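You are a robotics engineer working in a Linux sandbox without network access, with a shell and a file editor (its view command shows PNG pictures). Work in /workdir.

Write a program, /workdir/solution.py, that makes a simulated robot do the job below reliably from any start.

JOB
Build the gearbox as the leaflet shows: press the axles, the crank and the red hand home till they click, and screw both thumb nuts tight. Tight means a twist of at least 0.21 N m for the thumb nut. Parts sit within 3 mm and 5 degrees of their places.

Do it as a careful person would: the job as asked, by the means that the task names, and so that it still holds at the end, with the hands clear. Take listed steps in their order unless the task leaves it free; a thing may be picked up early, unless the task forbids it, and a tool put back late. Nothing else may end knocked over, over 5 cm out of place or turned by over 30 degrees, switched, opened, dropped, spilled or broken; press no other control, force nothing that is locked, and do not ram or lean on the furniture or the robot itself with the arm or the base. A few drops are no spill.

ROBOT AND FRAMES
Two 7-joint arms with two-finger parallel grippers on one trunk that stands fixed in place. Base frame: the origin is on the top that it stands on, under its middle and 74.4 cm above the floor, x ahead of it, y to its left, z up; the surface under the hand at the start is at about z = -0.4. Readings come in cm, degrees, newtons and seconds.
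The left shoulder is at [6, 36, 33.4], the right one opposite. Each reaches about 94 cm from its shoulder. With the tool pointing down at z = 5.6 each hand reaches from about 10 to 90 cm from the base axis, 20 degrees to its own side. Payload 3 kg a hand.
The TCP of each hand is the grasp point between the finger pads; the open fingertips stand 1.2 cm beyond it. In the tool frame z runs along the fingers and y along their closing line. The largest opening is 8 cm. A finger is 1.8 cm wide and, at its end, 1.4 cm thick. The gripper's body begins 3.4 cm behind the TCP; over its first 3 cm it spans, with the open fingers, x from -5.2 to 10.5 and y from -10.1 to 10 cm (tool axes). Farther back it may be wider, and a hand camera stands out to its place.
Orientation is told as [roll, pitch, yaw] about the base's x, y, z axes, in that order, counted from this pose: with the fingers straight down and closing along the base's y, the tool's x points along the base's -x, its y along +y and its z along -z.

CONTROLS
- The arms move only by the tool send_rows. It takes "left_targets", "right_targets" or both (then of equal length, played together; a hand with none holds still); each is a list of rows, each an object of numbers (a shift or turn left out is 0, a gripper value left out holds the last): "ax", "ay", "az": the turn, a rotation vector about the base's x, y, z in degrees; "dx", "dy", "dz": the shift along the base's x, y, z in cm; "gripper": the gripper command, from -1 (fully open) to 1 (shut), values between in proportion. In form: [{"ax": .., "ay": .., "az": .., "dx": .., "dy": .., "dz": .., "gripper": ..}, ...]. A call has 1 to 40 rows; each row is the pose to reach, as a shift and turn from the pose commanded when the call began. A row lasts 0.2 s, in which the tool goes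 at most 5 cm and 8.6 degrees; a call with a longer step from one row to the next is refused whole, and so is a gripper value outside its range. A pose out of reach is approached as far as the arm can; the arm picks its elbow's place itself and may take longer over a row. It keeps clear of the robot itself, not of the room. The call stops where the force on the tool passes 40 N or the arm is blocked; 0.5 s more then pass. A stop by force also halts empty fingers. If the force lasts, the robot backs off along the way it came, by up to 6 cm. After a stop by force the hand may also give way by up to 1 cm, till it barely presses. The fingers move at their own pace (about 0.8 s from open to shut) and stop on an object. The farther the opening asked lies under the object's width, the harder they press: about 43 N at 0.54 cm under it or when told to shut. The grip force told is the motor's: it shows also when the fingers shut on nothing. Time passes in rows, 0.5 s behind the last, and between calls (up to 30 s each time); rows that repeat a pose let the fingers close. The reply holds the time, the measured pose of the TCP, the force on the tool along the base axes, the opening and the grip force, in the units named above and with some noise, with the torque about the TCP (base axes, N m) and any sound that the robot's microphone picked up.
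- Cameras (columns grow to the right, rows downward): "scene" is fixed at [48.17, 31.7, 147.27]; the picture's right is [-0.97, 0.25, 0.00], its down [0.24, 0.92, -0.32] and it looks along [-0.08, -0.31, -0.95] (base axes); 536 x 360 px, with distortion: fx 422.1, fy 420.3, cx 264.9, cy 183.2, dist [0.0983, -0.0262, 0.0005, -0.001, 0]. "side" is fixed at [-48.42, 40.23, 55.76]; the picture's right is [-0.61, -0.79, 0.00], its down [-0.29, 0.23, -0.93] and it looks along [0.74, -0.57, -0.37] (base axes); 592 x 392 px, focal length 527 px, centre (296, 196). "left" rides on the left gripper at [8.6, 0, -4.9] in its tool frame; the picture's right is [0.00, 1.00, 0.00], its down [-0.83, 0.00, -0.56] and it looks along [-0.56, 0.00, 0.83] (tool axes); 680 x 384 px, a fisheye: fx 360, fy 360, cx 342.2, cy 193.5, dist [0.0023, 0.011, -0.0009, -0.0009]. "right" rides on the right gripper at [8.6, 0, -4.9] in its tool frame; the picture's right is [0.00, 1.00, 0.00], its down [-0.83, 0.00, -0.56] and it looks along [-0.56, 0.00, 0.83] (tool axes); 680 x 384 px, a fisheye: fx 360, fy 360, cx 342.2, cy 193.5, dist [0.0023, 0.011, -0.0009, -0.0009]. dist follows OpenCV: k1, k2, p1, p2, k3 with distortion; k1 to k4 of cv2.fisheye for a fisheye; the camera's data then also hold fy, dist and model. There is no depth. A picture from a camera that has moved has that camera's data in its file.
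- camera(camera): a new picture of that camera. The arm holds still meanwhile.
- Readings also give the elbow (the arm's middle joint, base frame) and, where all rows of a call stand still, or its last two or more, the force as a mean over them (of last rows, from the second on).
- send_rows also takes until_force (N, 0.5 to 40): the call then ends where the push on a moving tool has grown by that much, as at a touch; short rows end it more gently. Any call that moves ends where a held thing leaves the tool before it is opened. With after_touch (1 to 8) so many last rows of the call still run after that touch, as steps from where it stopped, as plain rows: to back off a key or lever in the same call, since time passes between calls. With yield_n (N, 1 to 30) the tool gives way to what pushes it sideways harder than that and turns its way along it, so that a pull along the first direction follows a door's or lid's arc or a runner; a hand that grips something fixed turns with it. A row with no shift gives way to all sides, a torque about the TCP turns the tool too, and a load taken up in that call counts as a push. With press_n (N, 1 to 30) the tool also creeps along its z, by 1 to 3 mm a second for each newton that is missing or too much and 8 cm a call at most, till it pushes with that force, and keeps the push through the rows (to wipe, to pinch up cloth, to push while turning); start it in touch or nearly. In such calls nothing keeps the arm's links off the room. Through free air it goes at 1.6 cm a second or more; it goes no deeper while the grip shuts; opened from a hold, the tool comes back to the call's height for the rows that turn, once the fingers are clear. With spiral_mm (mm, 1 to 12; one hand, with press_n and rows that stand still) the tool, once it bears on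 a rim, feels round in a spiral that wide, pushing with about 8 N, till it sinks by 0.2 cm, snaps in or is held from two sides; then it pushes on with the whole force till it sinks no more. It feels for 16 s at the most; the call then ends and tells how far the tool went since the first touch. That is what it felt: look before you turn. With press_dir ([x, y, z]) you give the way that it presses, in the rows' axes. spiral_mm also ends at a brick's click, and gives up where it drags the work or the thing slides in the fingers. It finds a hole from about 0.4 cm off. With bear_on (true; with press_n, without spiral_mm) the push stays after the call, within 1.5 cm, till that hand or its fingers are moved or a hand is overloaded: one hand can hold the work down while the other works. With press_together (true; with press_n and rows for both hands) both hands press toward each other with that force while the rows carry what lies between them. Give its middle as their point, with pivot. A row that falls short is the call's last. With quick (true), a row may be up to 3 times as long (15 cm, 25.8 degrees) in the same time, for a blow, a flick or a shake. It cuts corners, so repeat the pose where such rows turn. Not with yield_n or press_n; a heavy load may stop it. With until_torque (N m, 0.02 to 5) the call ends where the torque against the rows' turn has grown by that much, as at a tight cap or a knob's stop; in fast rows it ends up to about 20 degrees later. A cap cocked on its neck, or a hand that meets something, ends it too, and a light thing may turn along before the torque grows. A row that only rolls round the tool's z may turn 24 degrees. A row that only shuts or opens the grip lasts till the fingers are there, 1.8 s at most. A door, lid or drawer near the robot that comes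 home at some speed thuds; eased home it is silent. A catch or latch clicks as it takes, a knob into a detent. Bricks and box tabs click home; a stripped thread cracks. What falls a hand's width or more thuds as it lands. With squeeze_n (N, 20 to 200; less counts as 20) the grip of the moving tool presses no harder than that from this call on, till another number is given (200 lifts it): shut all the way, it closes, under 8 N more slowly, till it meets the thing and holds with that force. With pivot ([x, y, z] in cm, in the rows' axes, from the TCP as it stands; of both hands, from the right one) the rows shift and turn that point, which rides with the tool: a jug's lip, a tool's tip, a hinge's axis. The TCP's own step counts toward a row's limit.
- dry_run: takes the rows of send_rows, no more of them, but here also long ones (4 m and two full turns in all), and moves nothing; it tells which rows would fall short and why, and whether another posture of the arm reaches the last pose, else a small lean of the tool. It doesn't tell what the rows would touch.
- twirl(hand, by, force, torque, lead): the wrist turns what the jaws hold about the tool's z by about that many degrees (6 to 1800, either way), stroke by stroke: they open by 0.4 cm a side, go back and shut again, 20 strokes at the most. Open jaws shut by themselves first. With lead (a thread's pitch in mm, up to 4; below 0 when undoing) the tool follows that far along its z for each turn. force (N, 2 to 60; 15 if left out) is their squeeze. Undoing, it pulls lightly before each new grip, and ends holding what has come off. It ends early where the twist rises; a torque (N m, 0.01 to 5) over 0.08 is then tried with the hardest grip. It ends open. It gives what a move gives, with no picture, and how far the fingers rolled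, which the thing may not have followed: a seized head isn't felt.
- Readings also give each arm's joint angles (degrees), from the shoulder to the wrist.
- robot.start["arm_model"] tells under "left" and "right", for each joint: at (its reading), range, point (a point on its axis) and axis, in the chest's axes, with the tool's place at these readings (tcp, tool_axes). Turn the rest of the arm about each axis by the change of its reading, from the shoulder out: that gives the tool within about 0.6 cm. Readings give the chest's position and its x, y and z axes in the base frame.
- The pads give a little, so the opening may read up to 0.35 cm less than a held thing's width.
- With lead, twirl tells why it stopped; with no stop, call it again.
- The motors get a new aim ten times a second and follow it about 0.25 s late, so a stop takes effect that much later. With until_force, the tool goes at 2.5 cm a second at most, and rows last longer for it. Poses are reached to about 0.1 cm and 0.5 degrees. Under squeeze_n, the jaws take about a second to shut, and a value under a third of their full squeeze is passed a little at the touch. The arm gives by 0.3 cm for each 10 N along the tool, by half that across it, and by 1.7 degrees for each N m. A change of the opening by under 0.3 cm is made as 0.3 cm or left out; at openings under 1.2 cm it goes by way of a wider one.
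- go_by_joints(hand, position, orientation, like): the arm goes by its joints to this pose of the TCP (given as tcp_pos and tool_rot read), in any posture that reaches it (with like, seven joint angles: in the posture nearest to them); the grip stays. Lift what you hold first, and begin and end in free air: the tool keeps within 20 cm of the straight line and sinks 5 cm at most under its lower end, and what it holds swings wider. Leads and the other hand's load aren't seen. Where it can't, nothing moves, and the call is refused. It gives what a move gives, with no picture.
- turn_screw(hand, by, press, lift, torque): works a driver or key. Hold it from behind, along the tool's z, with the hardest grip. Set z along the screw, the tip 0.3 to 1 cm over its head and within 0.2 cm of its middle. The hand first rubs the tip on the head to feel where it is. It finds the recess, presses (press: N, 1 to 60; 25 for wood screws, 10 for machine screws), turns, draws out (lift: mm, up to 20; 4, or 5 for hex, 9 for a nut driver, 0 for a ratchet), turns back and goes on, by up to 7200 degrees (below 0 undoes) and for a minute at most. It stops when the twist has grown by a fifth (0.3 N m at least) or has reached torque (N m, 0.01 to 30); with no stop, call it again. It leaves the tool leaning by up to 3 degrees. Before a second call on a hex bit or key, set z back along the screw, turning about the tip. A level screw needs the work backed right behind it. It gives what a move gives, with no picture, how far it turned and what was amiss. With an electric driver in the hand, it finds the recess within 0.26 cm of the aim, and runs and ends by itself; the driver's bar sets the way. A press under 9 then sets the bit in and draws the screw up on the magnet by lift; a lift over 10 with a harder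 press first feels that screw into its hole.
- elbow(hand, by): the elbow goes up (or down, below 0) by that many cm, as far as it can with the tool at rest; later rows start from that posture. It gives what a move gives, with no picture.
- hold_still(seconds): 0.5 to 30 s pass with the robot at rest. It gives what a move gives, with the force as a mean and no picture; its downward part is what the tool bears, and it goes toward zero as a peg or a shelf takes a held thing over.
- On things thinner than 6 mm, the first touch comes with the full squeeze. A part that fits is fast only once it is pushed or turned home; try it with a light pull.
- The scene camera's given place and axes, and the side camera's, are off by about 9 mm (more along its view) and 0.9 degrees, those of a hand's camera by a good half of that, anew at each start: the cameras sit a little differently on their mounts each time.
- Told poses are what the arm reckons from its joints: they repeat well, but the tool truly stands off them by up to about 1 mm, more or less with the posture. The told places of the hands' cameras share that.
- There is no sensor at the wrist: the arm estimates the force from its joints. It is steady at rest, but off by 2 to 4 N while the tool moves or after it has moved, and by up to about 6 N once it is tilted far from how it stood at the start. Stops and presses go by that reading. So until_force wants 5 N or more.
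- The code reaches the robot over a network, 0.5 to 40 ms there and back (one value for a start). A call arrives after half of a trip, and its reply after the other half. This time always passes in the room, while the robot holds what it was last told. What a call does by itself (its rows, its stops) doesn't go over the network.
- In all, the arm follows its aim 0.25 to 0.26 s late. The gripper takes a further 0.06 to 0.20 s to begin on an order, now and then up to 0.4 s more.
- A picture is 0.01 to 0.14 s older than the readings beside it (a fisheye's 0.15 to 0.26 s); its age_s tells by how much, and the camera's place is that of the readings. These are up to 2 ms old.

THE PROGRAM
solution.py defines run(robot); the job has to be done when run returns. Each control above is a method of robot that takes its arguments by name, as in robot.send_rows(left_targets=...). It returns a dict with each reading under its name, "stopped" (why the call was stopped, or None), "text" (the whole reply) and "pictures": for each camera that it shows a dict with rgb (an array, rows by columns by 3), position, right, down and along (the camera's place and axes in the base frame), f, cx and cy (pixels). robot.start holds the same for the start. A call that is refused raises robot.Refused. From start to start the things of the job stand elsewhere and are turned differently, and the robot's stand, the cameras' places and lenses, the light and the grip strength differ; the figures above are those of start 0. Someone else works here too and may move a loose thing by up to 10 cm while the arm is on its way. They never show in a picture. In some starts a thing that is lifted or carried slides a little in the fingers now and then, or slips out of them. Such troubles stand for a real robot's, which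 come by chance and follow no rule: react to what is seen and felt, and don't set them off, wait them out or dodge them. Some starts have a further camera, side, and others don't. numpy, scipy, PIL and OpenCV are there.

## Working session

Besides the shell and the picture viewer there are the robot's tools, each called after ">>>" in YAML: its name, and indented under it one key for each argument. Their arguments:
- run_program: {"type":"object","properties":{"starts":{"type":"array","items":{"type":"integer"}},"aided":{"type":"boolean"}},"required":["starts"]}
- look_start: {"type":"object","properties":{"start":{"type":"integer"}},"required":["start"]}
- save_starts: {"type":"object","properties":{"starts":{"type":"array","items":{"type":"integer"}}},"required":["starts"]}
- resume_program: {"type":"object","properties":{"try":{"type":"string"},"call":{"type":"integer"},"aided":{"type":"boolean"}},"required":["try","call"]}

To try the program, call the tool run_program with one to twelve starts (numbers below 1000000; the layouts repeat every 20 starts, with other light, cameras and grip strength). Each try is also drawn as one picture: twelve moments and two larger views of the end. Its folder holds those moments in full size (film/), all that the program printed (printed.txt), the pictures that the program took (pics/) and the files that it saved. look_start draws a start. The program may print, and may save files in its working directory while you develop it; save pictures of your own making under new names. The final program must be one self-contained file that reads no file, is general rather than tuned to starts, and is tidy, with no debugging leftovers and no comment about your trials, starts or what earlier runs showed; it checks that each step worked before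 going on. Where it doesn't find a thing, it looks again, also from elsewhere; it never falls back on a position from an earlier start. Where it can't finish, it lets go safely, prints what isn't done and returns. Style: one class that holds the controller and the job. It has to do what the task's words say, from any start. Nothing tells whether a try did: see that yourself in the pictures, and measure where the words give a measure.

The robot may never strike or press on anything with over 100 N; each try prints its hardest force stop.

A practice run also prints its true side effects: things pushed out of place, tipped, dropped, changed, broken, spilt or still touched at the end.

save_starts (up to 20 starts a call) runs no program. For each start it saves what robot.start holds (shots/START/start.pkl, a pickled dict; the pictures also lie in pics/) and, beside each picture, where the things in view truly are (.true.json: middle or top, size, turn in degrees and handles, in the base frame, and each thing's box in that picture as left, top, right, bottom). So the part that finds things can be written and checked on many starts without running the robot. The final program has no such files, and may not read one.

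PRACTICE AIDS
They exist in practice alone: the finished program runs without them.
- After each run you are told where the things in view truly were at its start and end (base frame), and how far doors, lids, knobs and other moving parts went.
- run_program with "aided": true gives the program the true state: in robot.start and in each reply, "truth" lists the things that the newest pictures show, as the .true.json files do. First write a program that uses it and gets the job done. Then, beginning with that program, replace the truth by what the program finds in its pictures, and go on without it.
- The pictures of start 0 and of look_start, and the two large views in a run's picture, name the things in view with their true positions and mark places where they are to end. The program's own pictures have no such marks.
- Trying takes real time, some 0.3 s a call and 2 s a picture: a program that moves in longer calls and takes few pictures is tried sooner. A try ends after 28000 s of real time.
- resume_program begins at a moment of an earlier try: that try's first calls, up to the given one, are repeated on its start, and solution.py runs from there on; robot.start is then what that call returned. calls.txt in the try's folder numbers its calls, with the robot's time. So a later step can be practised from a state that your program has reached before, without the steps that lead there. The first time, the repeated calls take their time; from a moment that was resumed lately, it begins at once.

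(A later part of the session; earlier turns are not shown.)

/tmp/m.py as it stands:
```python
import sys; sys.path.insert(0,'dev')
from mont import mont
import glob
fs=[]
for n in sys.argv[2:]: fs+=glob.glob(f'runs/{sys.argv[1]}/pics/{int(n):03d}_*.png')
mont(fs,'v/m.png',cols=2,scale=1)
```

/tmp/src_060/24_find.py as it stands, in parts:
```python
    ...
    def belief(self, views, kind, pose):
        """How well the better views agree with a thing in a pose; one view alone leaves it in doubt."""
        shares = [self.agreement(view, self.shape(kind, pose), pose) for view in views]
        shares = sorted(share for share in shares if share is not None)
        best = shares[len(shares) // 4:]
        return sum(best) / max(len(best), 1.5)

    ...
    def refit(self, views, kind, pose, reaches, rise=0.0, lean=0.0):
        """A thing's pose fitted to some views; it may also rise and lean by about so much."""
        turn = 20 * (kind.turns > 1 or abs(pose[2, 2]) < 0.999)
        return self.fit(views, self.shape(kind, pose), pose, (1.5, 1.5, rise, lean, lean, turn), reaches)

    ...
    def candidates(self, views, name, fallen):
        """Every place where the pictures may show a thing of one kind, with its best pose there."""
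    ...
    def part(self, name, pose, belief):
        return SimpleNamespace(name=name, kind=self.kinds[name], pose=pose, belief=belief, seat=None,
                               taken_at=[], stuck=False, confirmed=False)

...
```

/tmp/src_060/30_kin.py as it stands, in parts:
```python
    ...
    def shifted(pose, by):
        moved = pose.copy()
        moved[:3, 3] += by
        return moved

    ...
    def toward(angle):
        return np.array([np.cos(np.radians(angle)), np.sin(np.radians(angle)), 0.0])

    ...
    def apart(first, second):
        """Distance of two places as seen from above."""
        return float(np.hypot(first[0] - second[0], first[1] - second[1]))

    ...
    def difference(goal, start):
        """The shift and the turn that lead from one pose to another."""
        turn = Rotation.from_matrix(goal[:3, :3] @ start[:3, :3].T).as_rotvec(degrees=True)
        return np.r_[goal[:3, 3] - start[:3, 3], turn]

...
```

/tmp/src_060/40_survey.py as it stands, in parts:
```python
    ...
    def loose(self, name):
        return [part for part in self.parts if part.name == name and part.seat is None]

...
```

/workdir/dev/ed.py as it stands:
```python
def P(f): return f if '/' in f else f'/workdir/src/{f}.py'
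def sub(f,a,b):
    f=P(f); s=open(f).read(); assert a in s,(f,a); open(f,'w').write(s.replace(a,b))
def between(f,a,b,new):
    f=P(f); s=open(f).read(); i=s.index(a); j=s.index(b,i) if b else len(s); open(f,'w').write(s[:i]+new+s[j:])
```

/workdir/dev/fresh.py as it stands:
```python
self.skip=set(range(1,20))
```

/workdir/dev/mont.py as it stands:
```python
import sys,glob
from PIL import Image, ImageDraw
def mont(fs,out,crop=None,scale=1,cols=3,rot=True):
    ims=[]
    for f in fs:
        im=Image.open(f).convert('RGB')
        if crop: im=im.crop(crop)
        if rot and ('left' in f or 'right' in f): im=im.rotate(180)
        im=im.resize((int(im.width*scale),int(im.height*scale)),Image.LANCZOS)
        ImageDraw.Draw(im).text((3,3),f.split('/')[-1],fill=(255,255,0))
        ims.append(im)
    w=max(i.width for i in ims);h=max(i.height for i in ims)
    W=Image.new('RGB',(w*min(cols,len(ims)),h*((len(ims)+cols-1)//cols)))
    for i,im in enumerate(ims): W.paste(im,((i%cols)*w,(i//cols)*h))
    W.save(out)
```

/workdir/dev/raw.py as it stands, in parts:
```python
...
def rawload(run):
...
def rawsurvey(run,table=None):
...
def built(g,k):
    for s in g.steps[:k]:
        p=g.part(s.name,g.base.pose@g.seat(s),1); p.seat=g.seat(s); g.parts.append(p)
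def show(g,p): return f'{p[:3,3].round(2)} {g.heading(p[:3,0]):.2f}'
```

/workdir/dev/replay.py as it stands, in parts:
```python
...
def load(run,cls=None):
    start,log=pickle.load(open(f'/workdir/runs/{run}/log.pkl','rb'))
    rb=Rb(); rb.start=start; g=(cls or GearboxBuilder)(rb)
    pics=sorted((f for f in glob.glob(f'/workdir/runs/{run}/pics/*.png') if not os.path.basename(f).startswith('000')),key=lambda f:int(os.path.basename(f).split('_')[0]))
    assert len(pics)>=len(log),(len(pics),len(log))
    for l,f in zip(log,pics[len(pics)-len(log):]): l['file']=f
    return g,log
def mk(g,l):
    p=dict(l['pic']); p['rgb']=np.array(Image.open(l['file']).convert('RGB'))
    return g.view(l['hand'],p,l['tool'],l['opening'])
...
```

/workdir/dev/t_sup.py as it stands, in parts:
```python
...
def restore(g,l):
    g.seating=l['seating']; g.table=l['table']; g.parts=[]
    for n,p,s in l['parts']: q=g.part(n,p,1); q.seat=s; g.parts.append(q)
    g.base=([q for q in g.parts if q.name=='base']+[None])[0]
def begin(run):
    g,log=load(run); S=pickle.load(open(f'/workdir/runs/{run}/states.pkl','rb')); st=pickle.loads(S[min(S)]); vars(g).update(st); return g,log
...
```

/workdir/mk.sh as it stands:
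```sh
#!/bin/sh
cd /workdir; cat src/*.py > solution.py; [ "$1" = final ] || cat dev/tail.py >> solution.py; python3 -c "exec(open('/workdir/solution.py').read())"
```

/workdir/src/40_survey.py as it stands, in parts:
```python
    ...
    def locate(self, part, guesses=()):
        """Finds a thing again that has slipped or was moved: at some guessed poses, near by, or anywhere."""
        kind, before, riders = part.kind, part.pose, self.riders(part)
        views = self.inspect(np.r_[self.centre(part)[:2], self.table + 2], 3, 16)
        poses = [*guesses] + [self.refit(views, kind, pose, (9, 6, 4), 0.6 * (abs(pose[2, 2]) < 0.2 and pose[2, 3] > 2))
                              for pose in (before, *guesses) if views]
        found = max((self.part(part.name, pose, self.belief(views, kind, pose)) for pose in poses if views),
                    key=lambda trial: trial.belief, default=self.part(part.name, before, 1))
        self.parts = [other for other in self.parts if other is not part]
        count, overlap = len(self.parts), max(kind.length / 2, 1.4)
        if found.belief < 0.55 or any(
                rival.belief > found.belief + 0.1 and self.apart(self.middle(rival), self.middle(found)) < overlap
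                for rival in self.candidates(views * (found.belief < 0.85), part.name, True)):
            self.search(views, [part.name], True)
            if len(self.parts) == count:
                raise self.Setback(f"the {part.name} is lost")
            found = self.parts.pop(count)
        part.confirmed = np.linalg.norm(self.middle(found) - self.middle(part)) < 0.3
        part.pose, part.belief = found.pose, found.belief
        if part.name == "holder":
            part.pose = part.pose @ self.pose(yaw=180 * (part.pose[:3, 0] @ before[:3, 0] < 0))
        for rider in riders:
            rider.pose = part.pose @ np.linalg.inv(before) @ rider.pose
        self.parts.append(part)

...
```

View /workdir/v/m.png

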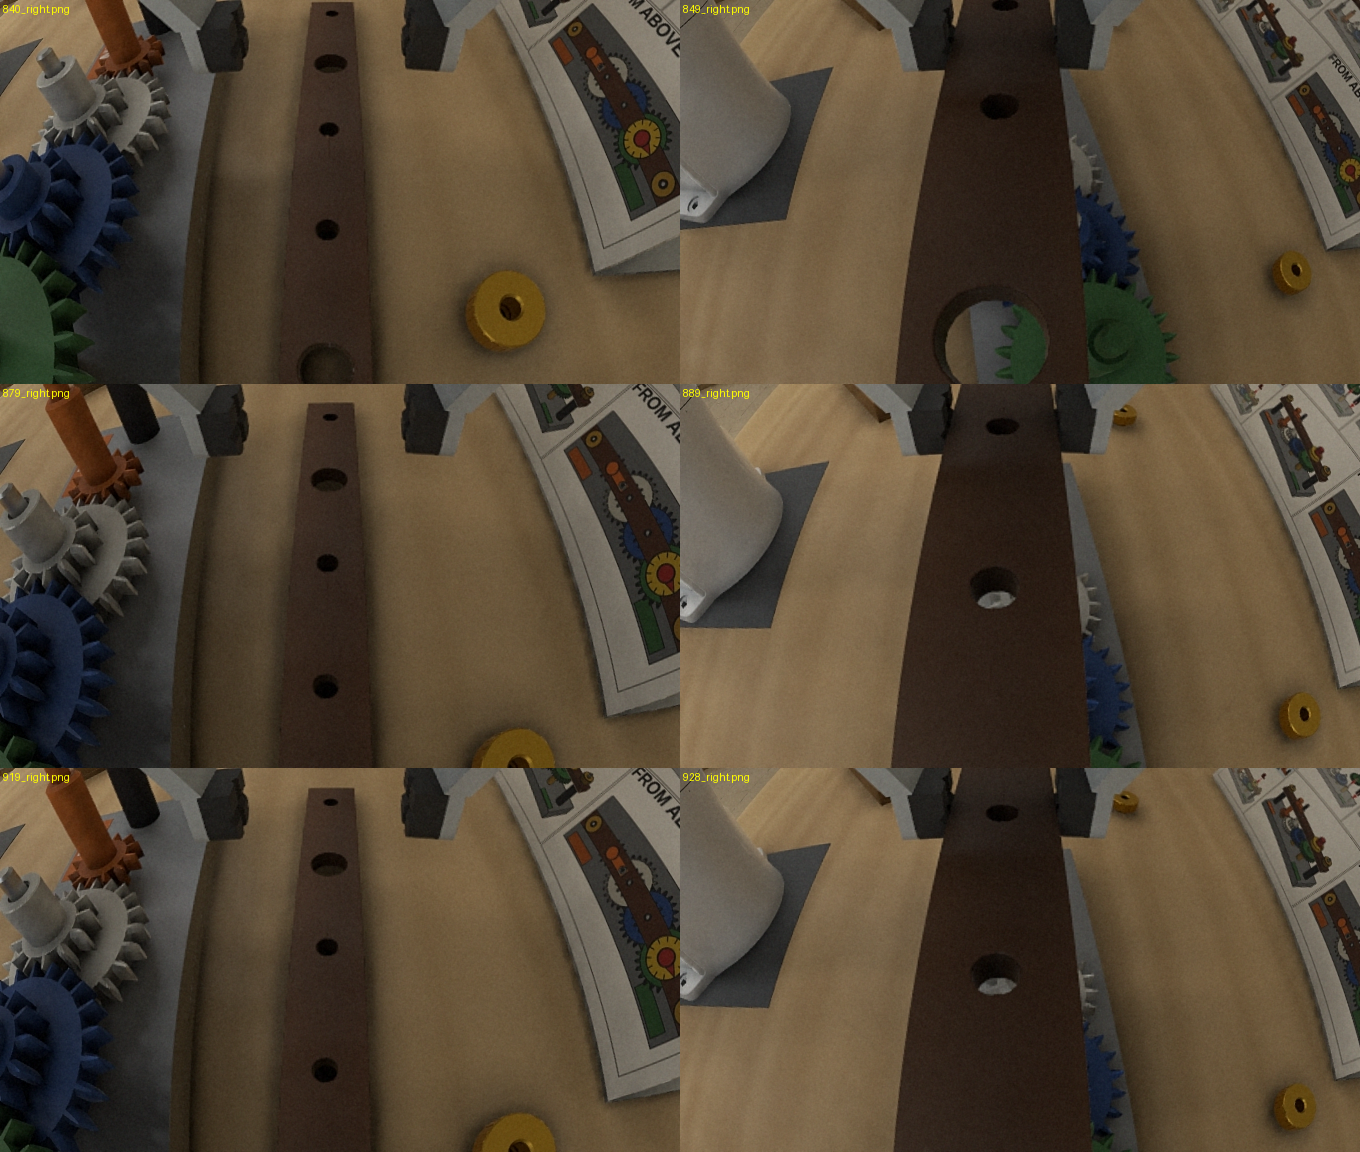

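```bash
cd /workdir; cat src/24_find.py | sed -n 60,226p; sed -n 60,116p src/22_fit.py
```

```text
    def glint(self, view, pose):
        """The share of a lying axle's length along which a streak runs that is brighter than both its flanks."""
        across = np.cross(pose[:3, 2], pose[:3, 3] - self.camera(view)[:3, 3])
        grid = [pose[:3, 3] + along * pose[:3, 2] + aside * across / np.linalg.norm(across)
                for along, aside in product(np.linspace(0.2, 7.2, 30), np.linspace(-0.48, 0.48, 13))]
        light = self.sample(view.tint[..., 2], self.project(view, grid)[None]).reshape(10, 3, 13).mean(1)
        flanks = np.maximum(np.minimum.accumulate(light, 1), np.minimum.accumulate(light[:, ::-1], 1)[:, ::-1])
        return np.minimum((light - flanks).max(1) / 0.15, 1).mean()

    def upright(self, view, tops):
        """How much each of some places looks like a standing axle's top: a grey spot with two long edges under it."""
        sight = tops - self.camera(view)[:3, 3]
        across = np.cross(sight, (0, 0, 1)) / np.hypot(*sight.T[:2])[:, None]
        beyond = tops + 0.7 * np.cross(across, sight) / np.linalg.norm(sight, axis=1)[:, None]
        spine = np.stack([beyond, tops, *(tops - (0, 0, down) for down in np.linspace(0.6, 4.2, 20))], 1)
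        grid = spine[:, :, None] + np.linspace(-0.64, 0.64, 9)[:, None] * across[:, None, None]
        tint = self.sample(view.tint, self.project(view, grid).reshape(len(tops), -1, 2)).reshape(grid.shape)
        spot = tint[:, 1, 3:6].mean(1)
        grey = np.clip(spot @ self.COLOURS["steel"][0][:3] / 0.22, 0, 1)
        distinct = np.minimum(np.linalg.norm(tint[:, (0, 1, 1), (4, 0, 8)] - spot[:, None], axis=2) / 0.2, 1).mean(1)
        slopes = (tint[:, 2:, 2:, 2] - tint[:, 2:, :-2, 2]).reshape(-1, 4, 5, 7)
        steady = np.abs(slopes.mean(2)) - slopes.std(2)
        edged = np.clip(np.minimum(steady[..., :2].max(2), steady[..., -2:].max(2)) / 0.05, 0, 1).mean(1)
        return 0.95 * np.sqrt(grey * distinct) * (0.3 + 0.7 * edged) * self.in_sight(view, self.project(view, tops))

    def belief(self, views, kind, pose):
        """How well the better views agree with a thing in a pose; one view alone leaves it in doubt."""
        shares = [self.agreement(view, self.shape(kind, pose), pose) for view in views]
        shares = sorted(share for share in shares if share is not None)
        best = shares[len(shares) // 4:]
        return sum(best) / max(len(best), 1.5)

    def floor(self, support):
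        """The height of the table, or of a wide block's true top."""
        return support[0, -1] + 0.25 if len(support) else self.table

    def blobs(self, view, kind, rest, support):
        """Place and long direction of each patch that could be a thing resting so on the table or on a block."""
        colour = next(iter(self.shape(kind, rest)))
        labels, stats, centres = cv2.connectedComponentsWithStats(self.mask(view, colour) & ~view.hidden)[1:]
        height = self.floor(support) + self.apply(rest, kind.middle)[2]
        places = self.cast(view, np.nan_to_num(centres), height)
        distance = np.linalg.norm(places - self.camera(view)[:3, 3], axis=1)
        size = stats[:, 4] * (distance / view.lens[0, 0]) ** 2 / kind.area
        likely = (stats[:, 4] > 20) & (size > 0.25) & (size < 3.5) & (distance < 70) & self.on_table(places)
        if len(support):
            likely &= self.block_gaps(places * (1, 1, 0), support) < 1.5
        for index in np.flatnonzero(likely[1:]) + 1:
            spots = self.cast(view, cv2.findNonZero((labels == index).astype(np.uint8)), height)
            long_way = np.linalg.svd(spots - spots.mean(0), full_matrices=False)[2][0]
            run = (spots - places[index]) @ long_way
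            unseen = (kind.length - np.ptp(run)) / 2
            for slide in (unseen, -unseen) if unseen > 1 else (0,):
                place = places[index] + long_way * ((run.min() + run.max()) / 2 + slide)
                yield distance[index] + 5 * abs(slide), view, place, self.heading(long_way)

    def nearest_views(self, views, place, count):
        seeing = [view for view in views if self.in_sight(view, self.project(view, place))[0]]
        return sorted(seeing, key=lambda view: np.linalg.norm(view.told[:3, 3] - place))[:count]

    def refit(self, views, kind, pose, reaches, rise=0.0, lean=0.0):
        """A thing's pose fitted to some views; it may also rise and lean by about so much."""
        turn = 20 * (kind.turns > 1 or abs(pose[2, 2]) < 0.999)
        return self.fit(views, self.shape(kind, pose), pose, (1.5, 1.5, rise, lean, lean, turn), reaches)

    def refinements(self, views, name, pose, fallen):
        """Yields a thing fitted as it rests and, if fallen, also leaning; it is doubted where it sinks or hovers."""
        kind = self.kinds[name]
        floor = self.apply(pose, kind.corners)[:, 2].min()
        for reaches, rise, lean in (((9, 6, 4), 0.05, 0), ((20, 14, 9, 6, 4), 1, 20))[:1 + fallen]:
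            pose = self.refit(views, kind, pose, reaches, rise, lean)
            gap = (self.apply(pose, kind.corners)[:, 2].min() - floor) * fallen
            doubt = lean / 330 + np.interp(gap, (-0.5, -0.2, 0.2, 0.5), (0.3, 0, 0, 0.1))
            yield self.part(name, pose, self.belief(views, kind, pose) - doubt)

    def candidates(self, views, name, fallen):
        """Every place where the pictures may show a thing of one kind, with its best pose there."""
        kind, found, blocks, fallen = self.kinds[name], [], self.blocks(), fallen and name not in ("base", "holder")
        supports = [blocks[:0]] + [block[None] for block in blocks if fallen and block[3:5].min() + block[5] > 1.3]
        for support, rest in product(supports, kind.rests + kind.falls * fallen):
            tried = []
            blobs = (blob for view in views for blob in self.blobs(view, kind, rest, support))
            for _, view, place, long_way in sorted(blobs, key=lambda blob: blob[0]):
                if (sum(self.apart(place, other) < 1.5 for other in tried) > 1 or self.claimed(place, kind, self.parts)
                        or self.claimed(place, kind, [part for part in found if part.belief > 0.88])):
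                    continue
                tried.append(place)
                trials, turns = [], kind.turns if abs(rest[2, 2]) > 0.99 else 8
                for turn in range(turns):
                    pose = self.pose(yaw=long_way + turn * 360 / turns) @ rest
                    pose = self.shifted(pose, place - self.apply(pose, kind.middle))
                    pose = self.refit([view], kind, pose, (14, 7, 4) if kind.area > 5 else (6, 3))
                    trials.append((self.agreement(view, self.shape(kind, pose), pose) or 0, pose))
                near = self.nearest_views(views, place, 6)
                for share, pose in sorted(trials, key=lambda trial: -trial[0])[:1 + turns // 4]:
                    found += self.refinements(near, name, pose, fallen) if share > 0.35 else []
        return found + [axle for support in supports * (name == "axle") for axle in self.standing_axles(views, support)]

    def standing_axles(self, views, support):
        """Yields the likeliest axles that stand free on the table or on a square block; all near views must agree."""
        kind, tops, blocks, floor = self.kinds["axle"], np.zeros((0, 3)), self.blocks(), self.floor(support)
        for view in () if support[:, 5].any() else views:
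            pixels = np.argwhere(self.mask(view, "steel")[::3, ::3])[:, ::-1] * 3
            places = self.cast(view, np.vstack([pixels, (0, 0)]), floor + kind.height)
            under, beside, tall = (self.block_gaps(places * (1, 1, 0), some) for some in (
                support, blocks[blocks[:, -1] > floor], blocks[blocks[:, -1] > floor + 3.2]))
            places = places[(np.linalg.norm(places - view.told[:3, 3], axis=1) < 45) & self.on_table(places)
                            & (under * len(support) < 0.2) & (beside > 0.3) & (tall > 1.2)]
            if len(places):
                tops = np.vstack([tops, places[self.upright(view, places).argsort()[-25:]]])
        for _ in range(2):
            if len(tops):
                top = tops[np.sort([self.upright(view, tops) for view in views], 0)[-4:].sum(0).argmax()]
                tops, near = tops[np.linalg.norm(tops - top, axis=1) > 1.4], self.nearest_views(views, top, 6)
                around = top + self.box(*[np.linspace(-0.2, 0.2, 5)] * 2, (0,))
                shares = [self.upright(view, around) for view in near] + [np.full(len(around), 0.4)] * (3 - len(near))
                beliefs = 1 / np.mean(1 / np.maximum(shares, 0.15), 0)
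                yield self.part("axle", self.pose(around[beliefs.argmax()] - (0, 0, kind.height)), beliefs.max())

    def part(self, name, pose, belief):
        return SimpleNamespace(name=name, kind=self.kinds[name], pose=pose, belief=belief, seat=None,
                               taken_at=[], stuck=False, confirmed=False)

    def claimed(self, place, kind, parts):
        """Whether one of some parts accounts for a kind's colour at a place."""
        return any(self.apart(place, self.middle(part)) < max(part.kind.width / 2, 1.4,
                                                              part.kind.height / 2 * np.hypot(*part.pose[:2, 2]))
                   for part in parts if part.kind.colour == kind.colour)

    def middle(self, part):
        """The middle of the colour by which a part is found."""
        return self.apply(self.place_of(part), part.kind.middle)

    def centre(self, part):
        """The middle of a whole part."""
        return self.apply(self.place_of(part), (part.kind.corners.min(0) + part.kind.corners.max(0)) / 2)

    # ================================================================== the table
    def chart(self, view):
        """Enters the bare wood that a picture shows into the map of the table."""
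        bare = cv2.erode(self.mask(view, "wood"), np.ones((5, 5)))
        pixels = np.argwhere(bare[::3, ::3])[:, ::-1] * 3
        if len(pixels):
            pixels = pixels[self.rays(view, pixels)[:, 2] < -0.45]
        if len(pixels):
            places = self.cast(view, pixels, self.table)
            self.wood[self.cells(places)] = 1
            self.widen_room(places[:, :2])

    def cells(self, places):
        index = np.clip(np.rint(places[..., :2]).astype(int) + self.MAP, 0, 2 * self.MAP - 1)
        return index[..., 0], index[..., 1]

    def outline_unknown(self):
        """Maps the distance from the wide stretches where no wood was seen; the leaflet stands in one of them."""
        grid = np.dstack(np.mgrid[-self.MAP:self.MAP, -self.MAP:self.MAP])
        covered = (grid @ self.walls[:, :2].T + self.walls[:, 2]).max(-1) < -2
        covered &= cv2.morphologyEx(self.wood, cv2.MORPH_CLOSE, np.ones((3, 3))) == 0
        covered &= (grid[..., 0] > 22) | (np.abs(grid[..., 1]) > 56)
        wide = cv2.distanceTransform(covered.astype(np.uint8), cv2.DIST_L2, 5) > 8
        covered &= cv2.distanceTransform((~wide).astype(np.uint8), cv2.DIST_L2, 5) < 12
        self.margin = (cv2.distanceTransform((~covered).astype(np.uint8), cv2.DIST_L2, 5).clip(0, 99)
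                       - cv2.distanceTransform(covered.astype(np.uint8), cv2.DIST_L2, 5))

    def on_table(self, places):
        inside = (places[:, :2] @ self.walls[:, :2].T + self.walls[:, 2]).max(1) < -2
        return inside & (self.margin[self.cells(places)] > 0)
        found = [np.zeros((0, 9))]
        steps = np.arange(-reach - 3, reach + 3.1, 0.5)
        for colour in (colour for colour in shape if colour != "cover"):
            points, pixels, normals = self.outline(view, shape[colour], camera, self.solids(shape, colour))
            seen = self.in_sight(view, pixels)
            if not seen.any():
                continue
            points, pixels, normals = points[seen], pixels[seen], normals[seen]
            lines = pixels[:, None] + steps[:, None] * normals[:, None]
            member = self.sample(self.mask(view, colour), lines).cumsum(1, dtype=float) / 6
            inner, outer = member[:, 6:-6] - member[:, :-12], member[:, 12:] - member[:, 6:-6]
            profile = self.sample(view.rgb, lines).astype(float)
            slope = np.linalg.norm(profile[:, 4:] - profile[:, :-4], axis=2)[:, 4:-4]
            contrast = slope / (np.linalg.norm(profile, axis=2).mean(1, keepdims=True) + 30)
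            strength = inner - outer + inner * np.minimum(contrast / 0.2, 1)
            middle = steps[6:-6]
            best = (strength - 0.4 * np.abs(middle) / reach).argmax(1)
            weight = (slope ** 2 + 1) * np.maximum(1 - ((middle - middle[best, None]) / 2.5) ** 2, 0)
            offset = weight @ middle / weight.sum(1)
            found.append(np.c_[points, normals, pixels + offset[:, None] * normals, offset,
                               strength[np.arange(len(best)), best]])
        return np.vstack(found)

    def adjust(self, views, shapes, cameras, spread, reaches):
        """Finds the values for which cameras(values), each in its shape's frame, see the outlines in place."""
        spread = np.array(spread, float)
        values, nudges = np.zeros(len(spread)), np.diag(spread)[spread > 0]
        for reach in reaches:
            matches = [self.edges(*each, reach) for each in zip(views, shapes, cameras(values))]
            matches = [rows[rows[:, 8] > 0.5] for rows in matches]

            def misses(trial):
                return np.concatenate([((self.project(view, rows[:, :3], camera) - rows[:, 5:7]) * rows[:, 3:5]).sum(1)
                                       for view, camera, rows in zip(views, cameras(trial), matches)])

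            miss = misses(values)
            slopes = np.array([(misses(values + nudge / 1000) - miss) * 1000 for nudge in nudges])
            step, so_far = np.zeros(len(nudges)), values[spread > 0] / spread[spread > 0]
            for scale in np.array([1, 0.5, 0.25, 0.25]) * reach:
                weighted = slopes * 0.1 / (1 + ((miss + step @ slopes) / scale) ** 2)
                step = -np.linalg.solve(weighted @ slopes.T + np.eye(len(step)), weighted @ miss + so_far)
            values = values + step @ nudges
        return values

    @staticmethod
    def nudged(pose, by):
        """A pose shifted by the first three values and turned about its own origin by the last three."""
        moved = pose.copy()
        moved[:3, :3] = cv2.Rodrigues(np.radians(by[3:6]))[0] @ pose[:3, :3]
        moved[:3, 3] += by[:3]
        return moved

    def fit(self, views, shape, pose, spread, reaches=(9, 5, 3)):
        """Moves a shape, by about the given spreads (three shifts, three turns), onto its outline in the views."""
        cameras = np.array([self.camera(view) for view in views])
        return self.nudged(pose, self.adjust(
            views, [shape] * len(views), lambda by: np.linalg.inv(self.nudged(pose, by)) @ cameras, spread, reaches))
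```

```bash
cd /workdir/dev; sed -n 1,58p ../src/24_find.py; cat > t_base.py <<'E'
from raw import *
import os
if os.path.exists('/tmp/s125.pkl'):
    g,L=rawload('060_start125'); L={l['n']:l for l in L}; vars(g).update(pickle.load(open('/tmp/s125.pkl','rb'))); g.base.kind=g.kinds['base']
else:
    g,L,high=rawsurvey('060_start125')
    pickle.dump({k:getattr(g,k) for k in 'parts base seating table wood margin free walls tints backward'.split()},open('/tmp/s125.pkl','wb'))
print(show(g,g.base.pose),g.table); built(g,14); kind=g.base.kind
true=g.pose((35.0,22.3,g.table),-88.6)
if __name__=='__main__':
  pose=g.base.pose
  for ns in ((829,832,836),(869,872,875),(909,912,915),(949,952,955),(1059,1062,1065)):
    V=[mk(g,L[n]) for n in ns]
    t=g.refit(V,kind,true,(9,6,4)); 
    wide=g.refit(V,kind,pose,(40,24,14,9,6,4))
    pose=g.refit(V,kind,pose,(9,6,4)); print(ns,show(g,pose),round(g.belief(V,kind,pose),2),'wide',show(g,wide),round(g.belief(V,kind,wide),2),'true',show(g,t),round(g.belief(V,kind,t),2))
    g.parts.remove(g.base) if False else None
    keep=g.parts; g.parts=[p for p in keep if p is not g.base]
    print('   rivals',[(show(g,c.pose),round(c.belief,2)) for c in g.candidates(V,'base',True)]); g.parts=keep; g.base.pose=pose
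E
OMP_NUM_THREADS=1 python3 t_base.py
```

```text
    # ================================================================== finding things
    def shape(self, kind, pose):
        """What shows of a thing: the arms' foot plates may hide its foot, and polished sides mirror the table.

        The base shows with all that is on its pins; parts without a plain outline only count as a cover.
        """
        low = kind.mirror
        if any((np.abs(pose[:3, 3] - shoulder + (3, 0, 0))[:2] < (13, 10)).all()
               for shoulder in self.shoulder.values()):
            low = np.clip(self.FOOT_PLATE - pose[2, 3], low, kind.height)
        low = (-99, -99, low if pose[2, 2] > 0.9 else 0)
        shape = {colour: [np.maximum(solid, low) for solid in solids] for colour, solids in kind.shape.items()}
        if kind.colour == "white" and pose[2, 2] < 0:
            shape = {"grey": shape["white"]}
        if kind.colour == "brass" and any(self.on_pin(pose, step) for step in self.steps):
            shape["cover"] = [self.cylinder(0.5, kind.top, kind.top + 5)]
        for part, step in product(self.parts, self.steps) if kind is self.kinds["base"] else ():
            if part.name == step.name and self.on_pin(self.place_of(part), step):
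                colour = part.kind.colour if part.name in ("sleeve", "bridge", "ring", "nut") else "cover"
                shape.setdefault(colour, []).extend(self.apply(self.seat(step), solid)
                                                    for solid in self.solids(part.kind.shape))
        return shape

    def agreement(self, view, shape, pose):
        """How well a silhouette covers a patch of its colours, from 0 to 1, or None if little of it is in sight."""
        corners = self.apply(pose, np.vstack(self.solids(shape, "cover") + shape.get("any", [])))
        middle = (corners.min(0) + corners.max(0)) / 2
        if self.in_sight(view, self.project(view, middle + np.clip(corners - middle, -4, 4))).mean() < 0.6:
            return None
        if "steel" in shape and pose[2, 2] > 0.9:
            return float(self.upright(view, middle[None])[0])
        pixels, camera = self.project(view, corners), np.linalg.inv(pose) @ self.camera(view)
        rim = int(2 + 0.15 * min(*cv2.minAreaRect(pixels.astype(np.float32))[1], 80))
        left, top = np.maximum(pixels.min(0) - rim, 0).astype(int)
        window = np.s_[top:int(pixels[:, 1].max()) + rim, left:int(pixels[:, 0].max()) + rim]
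        seen = view.hidden[window] == 0
        areas = {colour: np.zeros(seen.shape, np.uint8) for colour in shape if colour != "any"}
        for colour, area in areas.items():
            for solid in shape[colour]:
                ring = self.outline(view, [solid], camera)[1]
                cv2.fillPoly(area, [((ring - (left, top)) * 16).astype(np.int32)], 1, shift=4)
        layers = sum(areas.values())
        areas.pop("cover", None)
        beyond = cv2.distanceTransform((layers == 0).astype(np.uint8), cv2.DIST_L2, 3)
        shares, widest = [], (0, 1.0)
        for colour, area in areas.items():
            mask = (self.mask(view, colour)[window] > 0) & seen
            inside = (cv2.erode(area, None) > 0) & seen & (mask | (layers == 1))
            spill = mask[(beyond > 0) & (beyond < rim)].sum() * (not shares)
            if inside.any():
                share = mask[inside].sum() / (inside.sum() + 2 * spill + 1)
                shares.append(np.sqrt(share * self.glint(view, pose)) if colour == "steel" else share)
                widest = max(widest, (inside.sum(), shares[-1]))
        if "any" in shape:
            rows = self.edges(view, {"any": shape["any"], "cover": self.solids(shape)}, camera, 3)
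            shares += [np.sum(np.clip(rows[:, 8], 0, 1) * (np.abs(rows[:, 7]) < 2)) / (len(rows) + 1)][:len(rows)]
        return float(min(np.mean(shares + shares[:1]), widest[1] + 0.1)) if shares else None
[32.19 21.33 -0.06] -97.69 -0.09304054852233068
(829, 832, 836) [32.83 22.11 -0.06] -97.12 0.59 wide [34.93 22.38 -0.06] -88.08 0.87 true [34.93 22.39 -0.09] -88.06 0.86
   rivals [('[34.9  23.49 -0.01] -88.10', np.float64(0.76)), ('[65.18 17.83 -0.08] -158.69', np.float64(0.31)), ('[63.16 17.07 -0.1 ] -157.89', np.float64(0.29))]
(869, 872, 875) [33.69 22.33 -0.06] -93.33 0.62 wide [34.94 22.38 -0.06] -88.06 0.9 true [34.93 22.39 -0.09] -88.05 0.9
   rivals [('[65.19 17.93 -0.09] -158.70', np.float64(0.31)), ('[63.12 16.97 -0.09] -158.52', np.float64(0.29))]
(909, 912, 915) [33.84 22.36 -0.06] -92.69 0.79 wide [34.92 22.39 -0.06] -88.06 0.91 true [34.92 22.39 -0.09] -88.05 0.91
   rivals [('[34.26 23.26 -0.03] -85.19', np.float64(0.81)), ('[64.97 14.46 -0.09] -172.39', np.float64(0.28)), ('[62.94 14.12 -0.11] -171.98', np.float64(0.24)), ('[42.66 35.49 -0.09] 87.43', np.float64(0.29))]
(949, 952, 955) [34.28 22.32 -0.06] -91.02 0.7 wide [34.93 22.39 -0.06] -88.14 0.92 true [34.93 22.39 -0.09] -88.14 0.91
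   rivals [('[34.93 22.39 -0.05] -88.14', np.float64(0.92))]
(1059, 1062, 1065) [34.64 22.34 -0.06] -89.30 0.54 wide [34.92 22.35 -0.06] -88.02 0.57 true [34.92 22.35 -0.09] -88.01 0.57
   rivals [('[34.91 22.35 -0.03] -88.03', np.float64(0.57))]
```

```bash
cd /workdir/dev; cat > t_base2.py <<'E'
from t_base import *
from multiprocessing import Pool
true=g.pose((34.93,22.38,g.table),-88.07)
def one(a):
    ns,seed=a; rng=np.random.default_rng(seed); V=[mk(g,L[n]) for n in ns]; out=[]
    for k in range(10):
        d=rng.uniform(.5,7)*g.toward(rng.uniform(0,360)); t=rng.uniform(-18,18); pose=g.shifted(true,d)@g.pose(yaw=t); g.base.pose=pose; line=f'{d[:2].round(1)} {t:.0f}: '
        for R in ((9,6,4),(24,14,8,5,4),(40,24,14,9,6,4),(60,40,40,24,14,9,6,4)):
            p=g.refit(V,kind,pose,R); e=g.difference(p,true); line+=f' | {np.hypot(*e[:2]):.1f} {e[5]:.0f} b{g.belief(V,kind,p):.2f}'
        out.append(line)
    return '\n'.join(out)
if __name__=='__main__':
    for o in Pool(2).imap(one,[((829,832,836),0),((869,872,875),1),((909,912,915),2),((949,952,955),3)]): print(o,flush=True)
E
OMP_NUM_THREADS=1 python3 t_base2.py
```

```text
[32.19 21.33 -0.06] -97.69 -0.09304054852233068
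[-0.6  4.6] -17:  | 4.9 -18 b0.31 | 3.4 -8 b0.48 | 3.1 0 b0.58 | 0.0 0 b0.86
[ 0.2 -0.6] 15:  | 0.5 15 b0.30 | 0.5 8 b0.47 | 0.0 0 b0.86 | 0.0 0 b0.86
[-0.6 -4.4] 2:  | 4.0 -0 b0.50 | 3.7 -0 b0.54 | 2.3 0 b0.64 | 0.0 0 b0.86
[ 2.6 -6. ] -18:  | 7.2 -18 b0.26 | 5.4 -15 b0.35 | 2.4 -12 b0.65 | 0.9 -4 b0.74
[5.9 1.3] 8:  | 6.0 9 b0.32 | 6.0 8 b0.33 | 6.0 10 b0.32 | 3.9 16 b0.46
[ 1.1 -1.2] 1:  | 1.2 3 b0.56 | 0.0 0 b0.86 | 0.0 0 b0.86 | 0.0 0 b0.86
[-2.2  1.1] -17:  | 2.3 -17 b0.30 | 1.5 -6 b0.67 | 0.0 0 b0.86 | 0.0 0 b0.86
[-0.6 -1.1] 5:  | 1.3 3 b0.66 | 0.0 0 b0.86 | 0.0 0 b0.86 | 0.0 0 b0.86
[-3.4  3. ] 18:  | 3.9 16 b0.33 | 3.9 14 b0.33 | 2.5 14 b0.52 | 0.0 0 b0.86
[-2.7 -6.3] 5:  | 7.4 6 b0.34 | 7.0 10 b0.39 | 6.7 9 b0.44 | 0.0 0 b0.86
[ 3.6 -1.2] -13:  | 3.7 -14 b0.48 | 2.7 -10 b0.59 | 2.3 -11 b0.63 | 0.0 0 b0.90
[-2.5  6.2] -3:  | 6.8 -2 b0.31 | 7.3 -0 b0.31 | 5.1 -0 b0.49 | 1.5 0 b0.70
[-4.9  3.2] 2:  | 5.7 4 b0.24 | 5.7 4 b0.24 | 5.3 8 b0.24 | 0.0 0 b0.90
[ 0.  -0.7] 1:  | 0.0 0 b0.90 | 0.0 0 b0.90 | 0.0 0 b0.90 | 0.0 0 b0.90
[ 0.6 -2.6] -7:  | 2.5 -7 b0.60 | 0.0 0 b0.90 | 0.0 0 b0.90 | 0.0 0 b0.90
[2.3 2.6] -3:  | 3.2 -3 b0.46 | 1.9 -2 b0.56 | 0.0 0 b0.90 | 0.0 0 b0.90
[-0.1  1.8] 9:  | 1.5 8 b0.56 | 0.0 0 b0.90 | 0.0 0 b0.90 | 0.0 0 b0.90
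[-2.3  0.2] 17:  | 2.3 16 b0.43 | 2.3 12 b0.54 | 1.4 6 b0.66 | 0.0 0 b0.90
[-1.1 -6.7] 1:  | 6.8 6 b0.49 | 7.0 -0 b0.56 | 7.0 -0 b0.55 | 0.0 0 b0.90
[1.2 1.9] 17:  | 2.3 15 b0.50 | 2.3 10 b0.59 | 1.6 7 b0.60 | 0.0 0 b0.90
[-0.7  2.1] 11:  | 2.2 11 b0.48 | 1.1 6 b0.63 | 0.0 0 b0.91 | 0.0 0 b0.91
[-0.9 -0.6] 8:  | 0.9 7 b0.64 | 0.0 0 b0.91 | 0.0 0 b0.91 | 0.0 0 b0.91
[1.6 0.6] -8:  | 1.4 -6 b0.73 | 0.5 -2 b0.85 | 0.0 0 b0.91 | 0.0 0 b0.91
[-4.4 -1.8] -13:  | 4.4 -14 b0.53 | 4.1 -17 b0.50 | 2.3 -10 b0.57 | 0.0 0 b0.91
[-1.6 -2.9] -3:  | 3.4 -4 b0.50 | 1.3 -3 b0.79 | 0.0 0 b0.91 | 0.0 0 b0.91
[ 4.5 -0.9] 7:  | 4.4 6 b0.38 | 4.6 11 b0.44 | 3.5 14 b0.50 | 2.9 12 b0.55
[1.2 2.8] -6:  | 3.1 -5 b0.42 | 2.1 0 b0.64 | 1.2 -0 b0.79 | 0.0 0 b0.91
[ 3.  -2.4] 10:  | 3.8 12 b0.46 | 2.6 10 b0.50 | 0.6 3 b0.66 | 0.0 0 b0.91
[ 2.3 -1.2] -1:  | 2.4 -0 b0.46 | 1.6 -1 b0.57 | 0.0 0 b0.91 | 0.0 0 b0.91
[3.9 3.1] -14:  | 4.5 -14 b0.37 | 4.5 -14 b0.37 | 4.2 -14 b0.38 | 0.0 0 b0.91
[0.1 1.1] 11:  | 1.0 9 b0.45 | 0.6 2 b0.63 | 0.0 -0 b0.91 | 0.0 -0 b0.91
[3.6 2.4] -2:  | 4.2 -2 b0.43 | 4.4 -1 b0.42 | 3.1 2 b0.40 | 0.0 -0 b0.91
[1.9 3. ] 8:  | 3.7 9 b0.52 | 2.2 10 b0.56 | 1.6 7 b0.54 | 0.0 -0 b0.91
[-1.   0.8] 1:  | 0.2 -1 b0.89 | 0.0 -0 b0.91 | 0.0 -0 b0.91 | 0.0 -0 b0.91
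[-2.8 -1.7] 9:  | 3.0 7 b0.35 | 2.0 8 b0.56 | 0.0 -0 b0.91 | 0.0 -0 b0.91
[-1.4  6.6] 5:  | 6.4 -0 b0.44 | 6.0 -0 b0.45 | 5.1 -0 b0.50 | 2.3 -0 b0.65
[-1.3  4.8] -18:  | 5.3 -19 b0.41 | 4.9 -15 b0.28 | 3.5 -1 b0.57 | 0.0 -0 b0.91
[-2.   6.5] -7:  | 6.8 -8 b0.35 | 6.8 -4 b0.36 | 7.0 -0 b0.43 | 4.0 -0 b0.55
[-5.4 -3.2] -1:  | 6.0 -1 b0.23 | 6.3 -1 b0.24 | 5.3 -1 b0.32 | 4.4 -18 b0.54
[5.4 1. ] 7:  | 5.3 8 b0.34 | 5.3 8 b0.31 | 4.4 10 b0.36 | 2.3 9 b0.56
```

```bash
cd /workdir/dev; cat > t_base3.py <<'E'
from t_sup import *
from multiprocessing import Pool
RS=((9,6,4),(60,40,40,24,14,9,6,4),(60,60,60,60,40,24,14,9,6,4),(90,90,60,60,40,24,14,9,6,4))
def sets():
    for d in sorted(glob.glob('/workdir/runs/0[45]*_start*/states.pkl')):
        run=d.split('/')[-2]
        try: g,log=begin(run)
        except Exception: continue
        seen=set()
        for i in range(len(log)-2):
            T=log[i:i+3]
            if all(l.get('by')=='inspect<locate' for l in T) and log[i-1].get('by')!='inspect<locate' or all(l.get('by')=='inspect<locate' for l in log[max(i-3,0):i+3]):
                spot=np.mean([l['tool'][:3,3] for l in T],0)
                for n,p,s in T[0]['parts']:
                    if n in('base','holder') and n not in seen and g.apart(spot,p[:3,3])<5: seen.add(n); yield run,i,n
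def one(a):
    run,i,name=a; g,log=begin(run); restore(g,log[i]); V=[mk(g,l) for l in log[i:i+3]]; part=g.loose(name)[0]; kind=part.kind; rng=np.random.default_rng(i)
    true=g.refit(V,kind,part.pose,RS[1]); b0=g.belief(V,kind,true); res=[]
    for k in range(5):
        pose=g.shifted(true,rng.uniform(.5,7)*g.toward(rng.uniform(0,360))*(k>0))@g.pose(yaw=rng.uniform(-18,18)*(k>0)); row=[]
        for R in RS:
            p=g.refit(V,kind,pose,R); e=g.difference(p,true); row.append('.' if np.hypot(*e[:2])<.15 and abs(e[5])<.7 else 'X' if g.belief(V,kind,p)>.55 else 'o')
        res.append(row)
    return f'{a} b{b0:.2f} shift {g.apart(true[:3,3],part.pose[:3,3]):.2f} '+' '.join(''.join(c) for c in zip(*res))
if __name__=='__main__':
    S=list(sets()); print(len(S))
    for o in Pool(2).imap(one,S[-26:]): print(o,flush=True)
E
OMP_NUM_THREADS=1 timeout 560 python3 t_base3.py
```

```text
14
('041_start18', 42, 'base') b0.89 shift 0.08 .oooo ..... ..... .....
('041_start21', 128, 'base') b0.77 shift 0.03 .oooo ..X.o ..... .....
('042_start13', 95, 'base') b0.87 shift 0.05 .ooX. ..... ..... .....
('042_start16', 90, 'base') b0.99 shift 0.02 .ooXX ..... ..... .....
('042_start18', 43, 'base') b0.96 shift 0.06 .oXoX ..... ..... .....
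('048_start31', 23, 'base') b0.96 shift 0.13 .o.o. ..... ..... .....
('050_start42', 36, 'base') b0.95 shift 0.02 .XoXo ..... ..... .....
('050_start55', 43, 'base') b0.96 shift 0.06 .oXoX .oX.. .oX.. ..X..
('050_start56', 36, 'base') b0.96 shift 0.05 .Xo.o ..... ..... .....
('050_start58', 107, 'base') b0.72 shift 0.04 .oooo .o.o. .X... .....
('051_start51', 102, 'base') b0.98 shift 0.04 .XoXo ..o.o ..X.. .....
('053_start114', 75, 'base') b0.85 shift 0.07 .ooXo ..X.. ..... .....
('059_start1085', 79, 'base') b0.96 shift 0.07 .XooX ..... ..... .....
('059_start71', 93, 'base') b0.96 shift 0.02 .Xooo ..o.. ..... .....
```

```bash
cd /workdir/dev; sed -e "s/n in('base','holder') and n not in seen and g.apart(spot,p\[:3,3\])<5/n=='holder' and n not in seen and g.apart(spot,p[:3,3])<12/" -e "s/0\[45\]\*_start/0[345]*_start/" t_base3.py > t_base4.py; OMP_NUM_THREADS=1 timeout 560 python3 t_base4.py
```

```text
14
('039_start21', 36, 'holder') b0.60 shift 0.05 .oooo ..... ..... .....
('039_start41', 36, 'holder') b0.85 shift 0.09 .ooXo ..... ..... .....
('041_start12', 40, 'holder') b0.68 shift 0.08 .oooo ..... ..... .....
('041_start13', 29, 'holder') b0.78 shift 0.04 .ooXo ....o ....o .....
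('041_start15', 27, 'holder') b0.78 shift 0.20 .o.oo ..... ..... .....
('041_start16', 38, 'holder') b0.64 shift 0.11 .oooo ..o.. ..... .....
('041_start41', 44, 'holder') b0.89 shift 0.09 .oXoo .X... ..... .....
('041_start5', 29, 'holder') b0.87 shift 0.06 .oXXo ....X ..... .....
('042_start13', 29, 'holder') b0.77 shift 0.02 .ooXo ....o ..... .....
('042_start16', 56, 'holder') b0.65 shift 0.08 .oooo ....o ..... .....
('042_start21', 34, 'holder') b0.82 shift 0.07 .oooo ...X. ..... .....
('047_start107', 32, 'holder') b0.77 shift 0.05 .ooXo ..... ..... .....
('050_start55', 32, 'holder') b0.69 shift 0.16 .oooo ..... ..... .....
('050_start58', 73, 'holder') b0.93 shift 0.08 .XooX .XX.. ..... .....
```

```bash
cd /workdir; ls runs/060_start126/pics/*.png | xargs -n1 basename | sort -n | awk -F_ '$1>540 && $1<660' | tr '\n' ' '; sed -n 505,590p runs/060_start126/calls.txt | awk '{printf "%s:%s:%s ", $1,$2,substr($4,1,4)}'
```

```text
544_left.png 555_left.png 568_right.png 578_right.png 593_right.png 596_right.png 599_right.png 602_right.png 605_right.png 608_right.png 612_right.png 624_right.png 627_right.png 630_right.png 633_right.png 636_right.png 639_right.png 643_right.png 653_right.png 505:834.0:send 506:835.9:send 507:837.0:send 508:839.2:send 509:841.8:go_b 510:844.1:go_b 511:846.7:go_b 512:849.2:go_b 513:850.2:go_b 514:851.5:hold 515:851.5:came 516:853.7:send 517:855.4:send 518:856.5:send 519:858.0:send 520:859.0:send 521:860.0:go_b 522:861.3:go_b 523:862.8:go_b 524:864.0:hold 525:864.0:came 526:865.7:go_b 527:867.0:go_b 528:868.0:go_b 529:868.9:send 530:871.5:send 531:872.2:send 532:873.5:send 533:874.4:send 534:875.3:send 535:876.5:send 536:877.8:send 537:879.0:go_b 538:880.2:hold 539:880.2:came 540:883.1:go_b 541:884.3:hold 542:884.3:came 543:887.0:go_b 544:888.2:hold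 545:888.2:came 546:891.2:go_b 547:892.4:hold 548:892.4:came 549:895.3:go_b 550:896.5:hold 551:896.5:came 552:899.5:go_b 553:900.7:hold 554:900.7:came 555:903.1:send 556:906.0:go_b 557:907.2:hold 558:907.2:came 559:909.4:send 560:911.1:send 561:911.9:send 562:913.1:send 563:913.8:send 564:914.7:send 565:915.9:send 566:917.2:send 567:919.1:go_b 568:920.3:hold 569:920.3:came 570:923.7:go_b 571:924.9:hold 572:925.0:came 573:927.7:go_b 574:928.9:hold 575:928.9:came 576:932.1:go_b 577:933.3:hold 578:933.4:came 579:937.2:go_b 580:938.4:hold 581:938.4:came 582:941.2:go_b 583:942.4:hold 584:942.5:came 585:946.1:send 586:949.9:go_b 587:951.1:hold 588:951.1:came 589:953.3:send 590:955.2:send 
```

```bash
cd /workdir; python3 /tmp/m.py 060_start126 568 578 593 612 624 643
```

```text
(no output)
```

View /workdir/v/m.png

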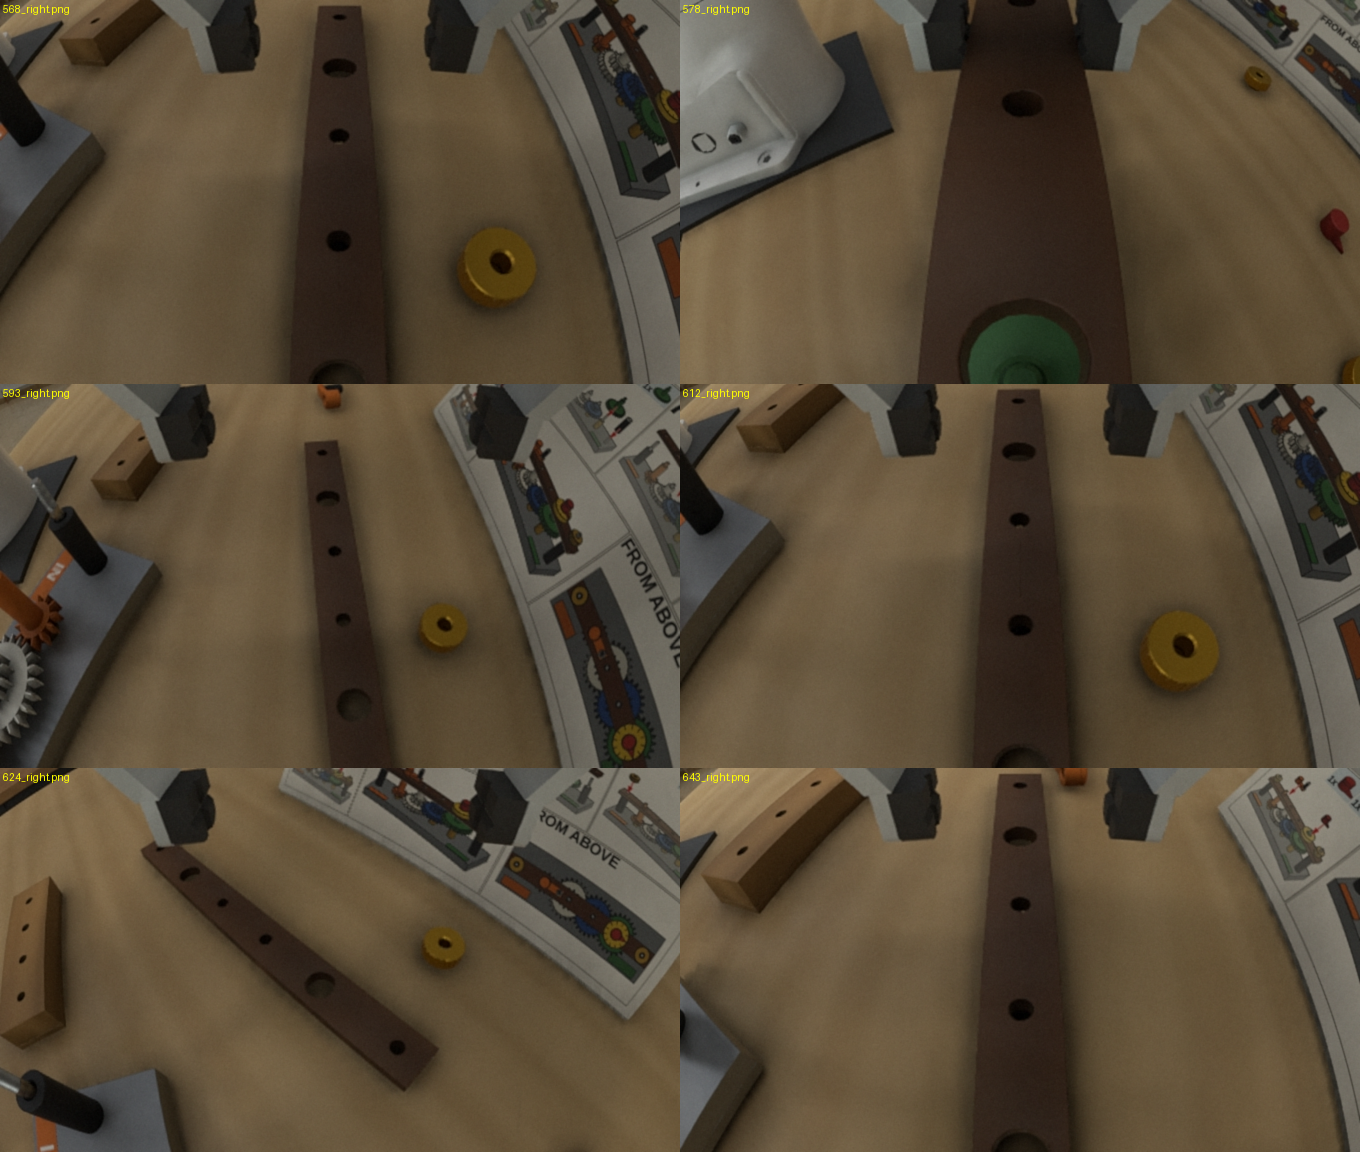

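```bash
cd /workdir; cat > /tmp/e.py <<'E'
import sys; sys.path.insert(0,'/workdir/dev')
from ed import *
sub('40_survey','''                              for pose in (before, *guesses) if views]
''','''                              for pose in (before, *guesses) if views]
        if views and part.name in ("base", "holder"):
            poses.append(self.refit(views, kind, before, (90, 90, 60, 60, 40, 24, 14, 9, 6, 4)))
''')
E
python3 /tmp/e.py; echo "self.states[self.n]=pickle.dumps(dict({k:getattr(self,k) for k in 'parts base seating table wood margin free walls tints backward'.split()},index=0)); self.skip=set(range(6,20))" > dev/fresh.py; ./mk.sh; awk 'length>120{print FILENAME": "FNR}' src/*.py
```

```text
(no output)
```

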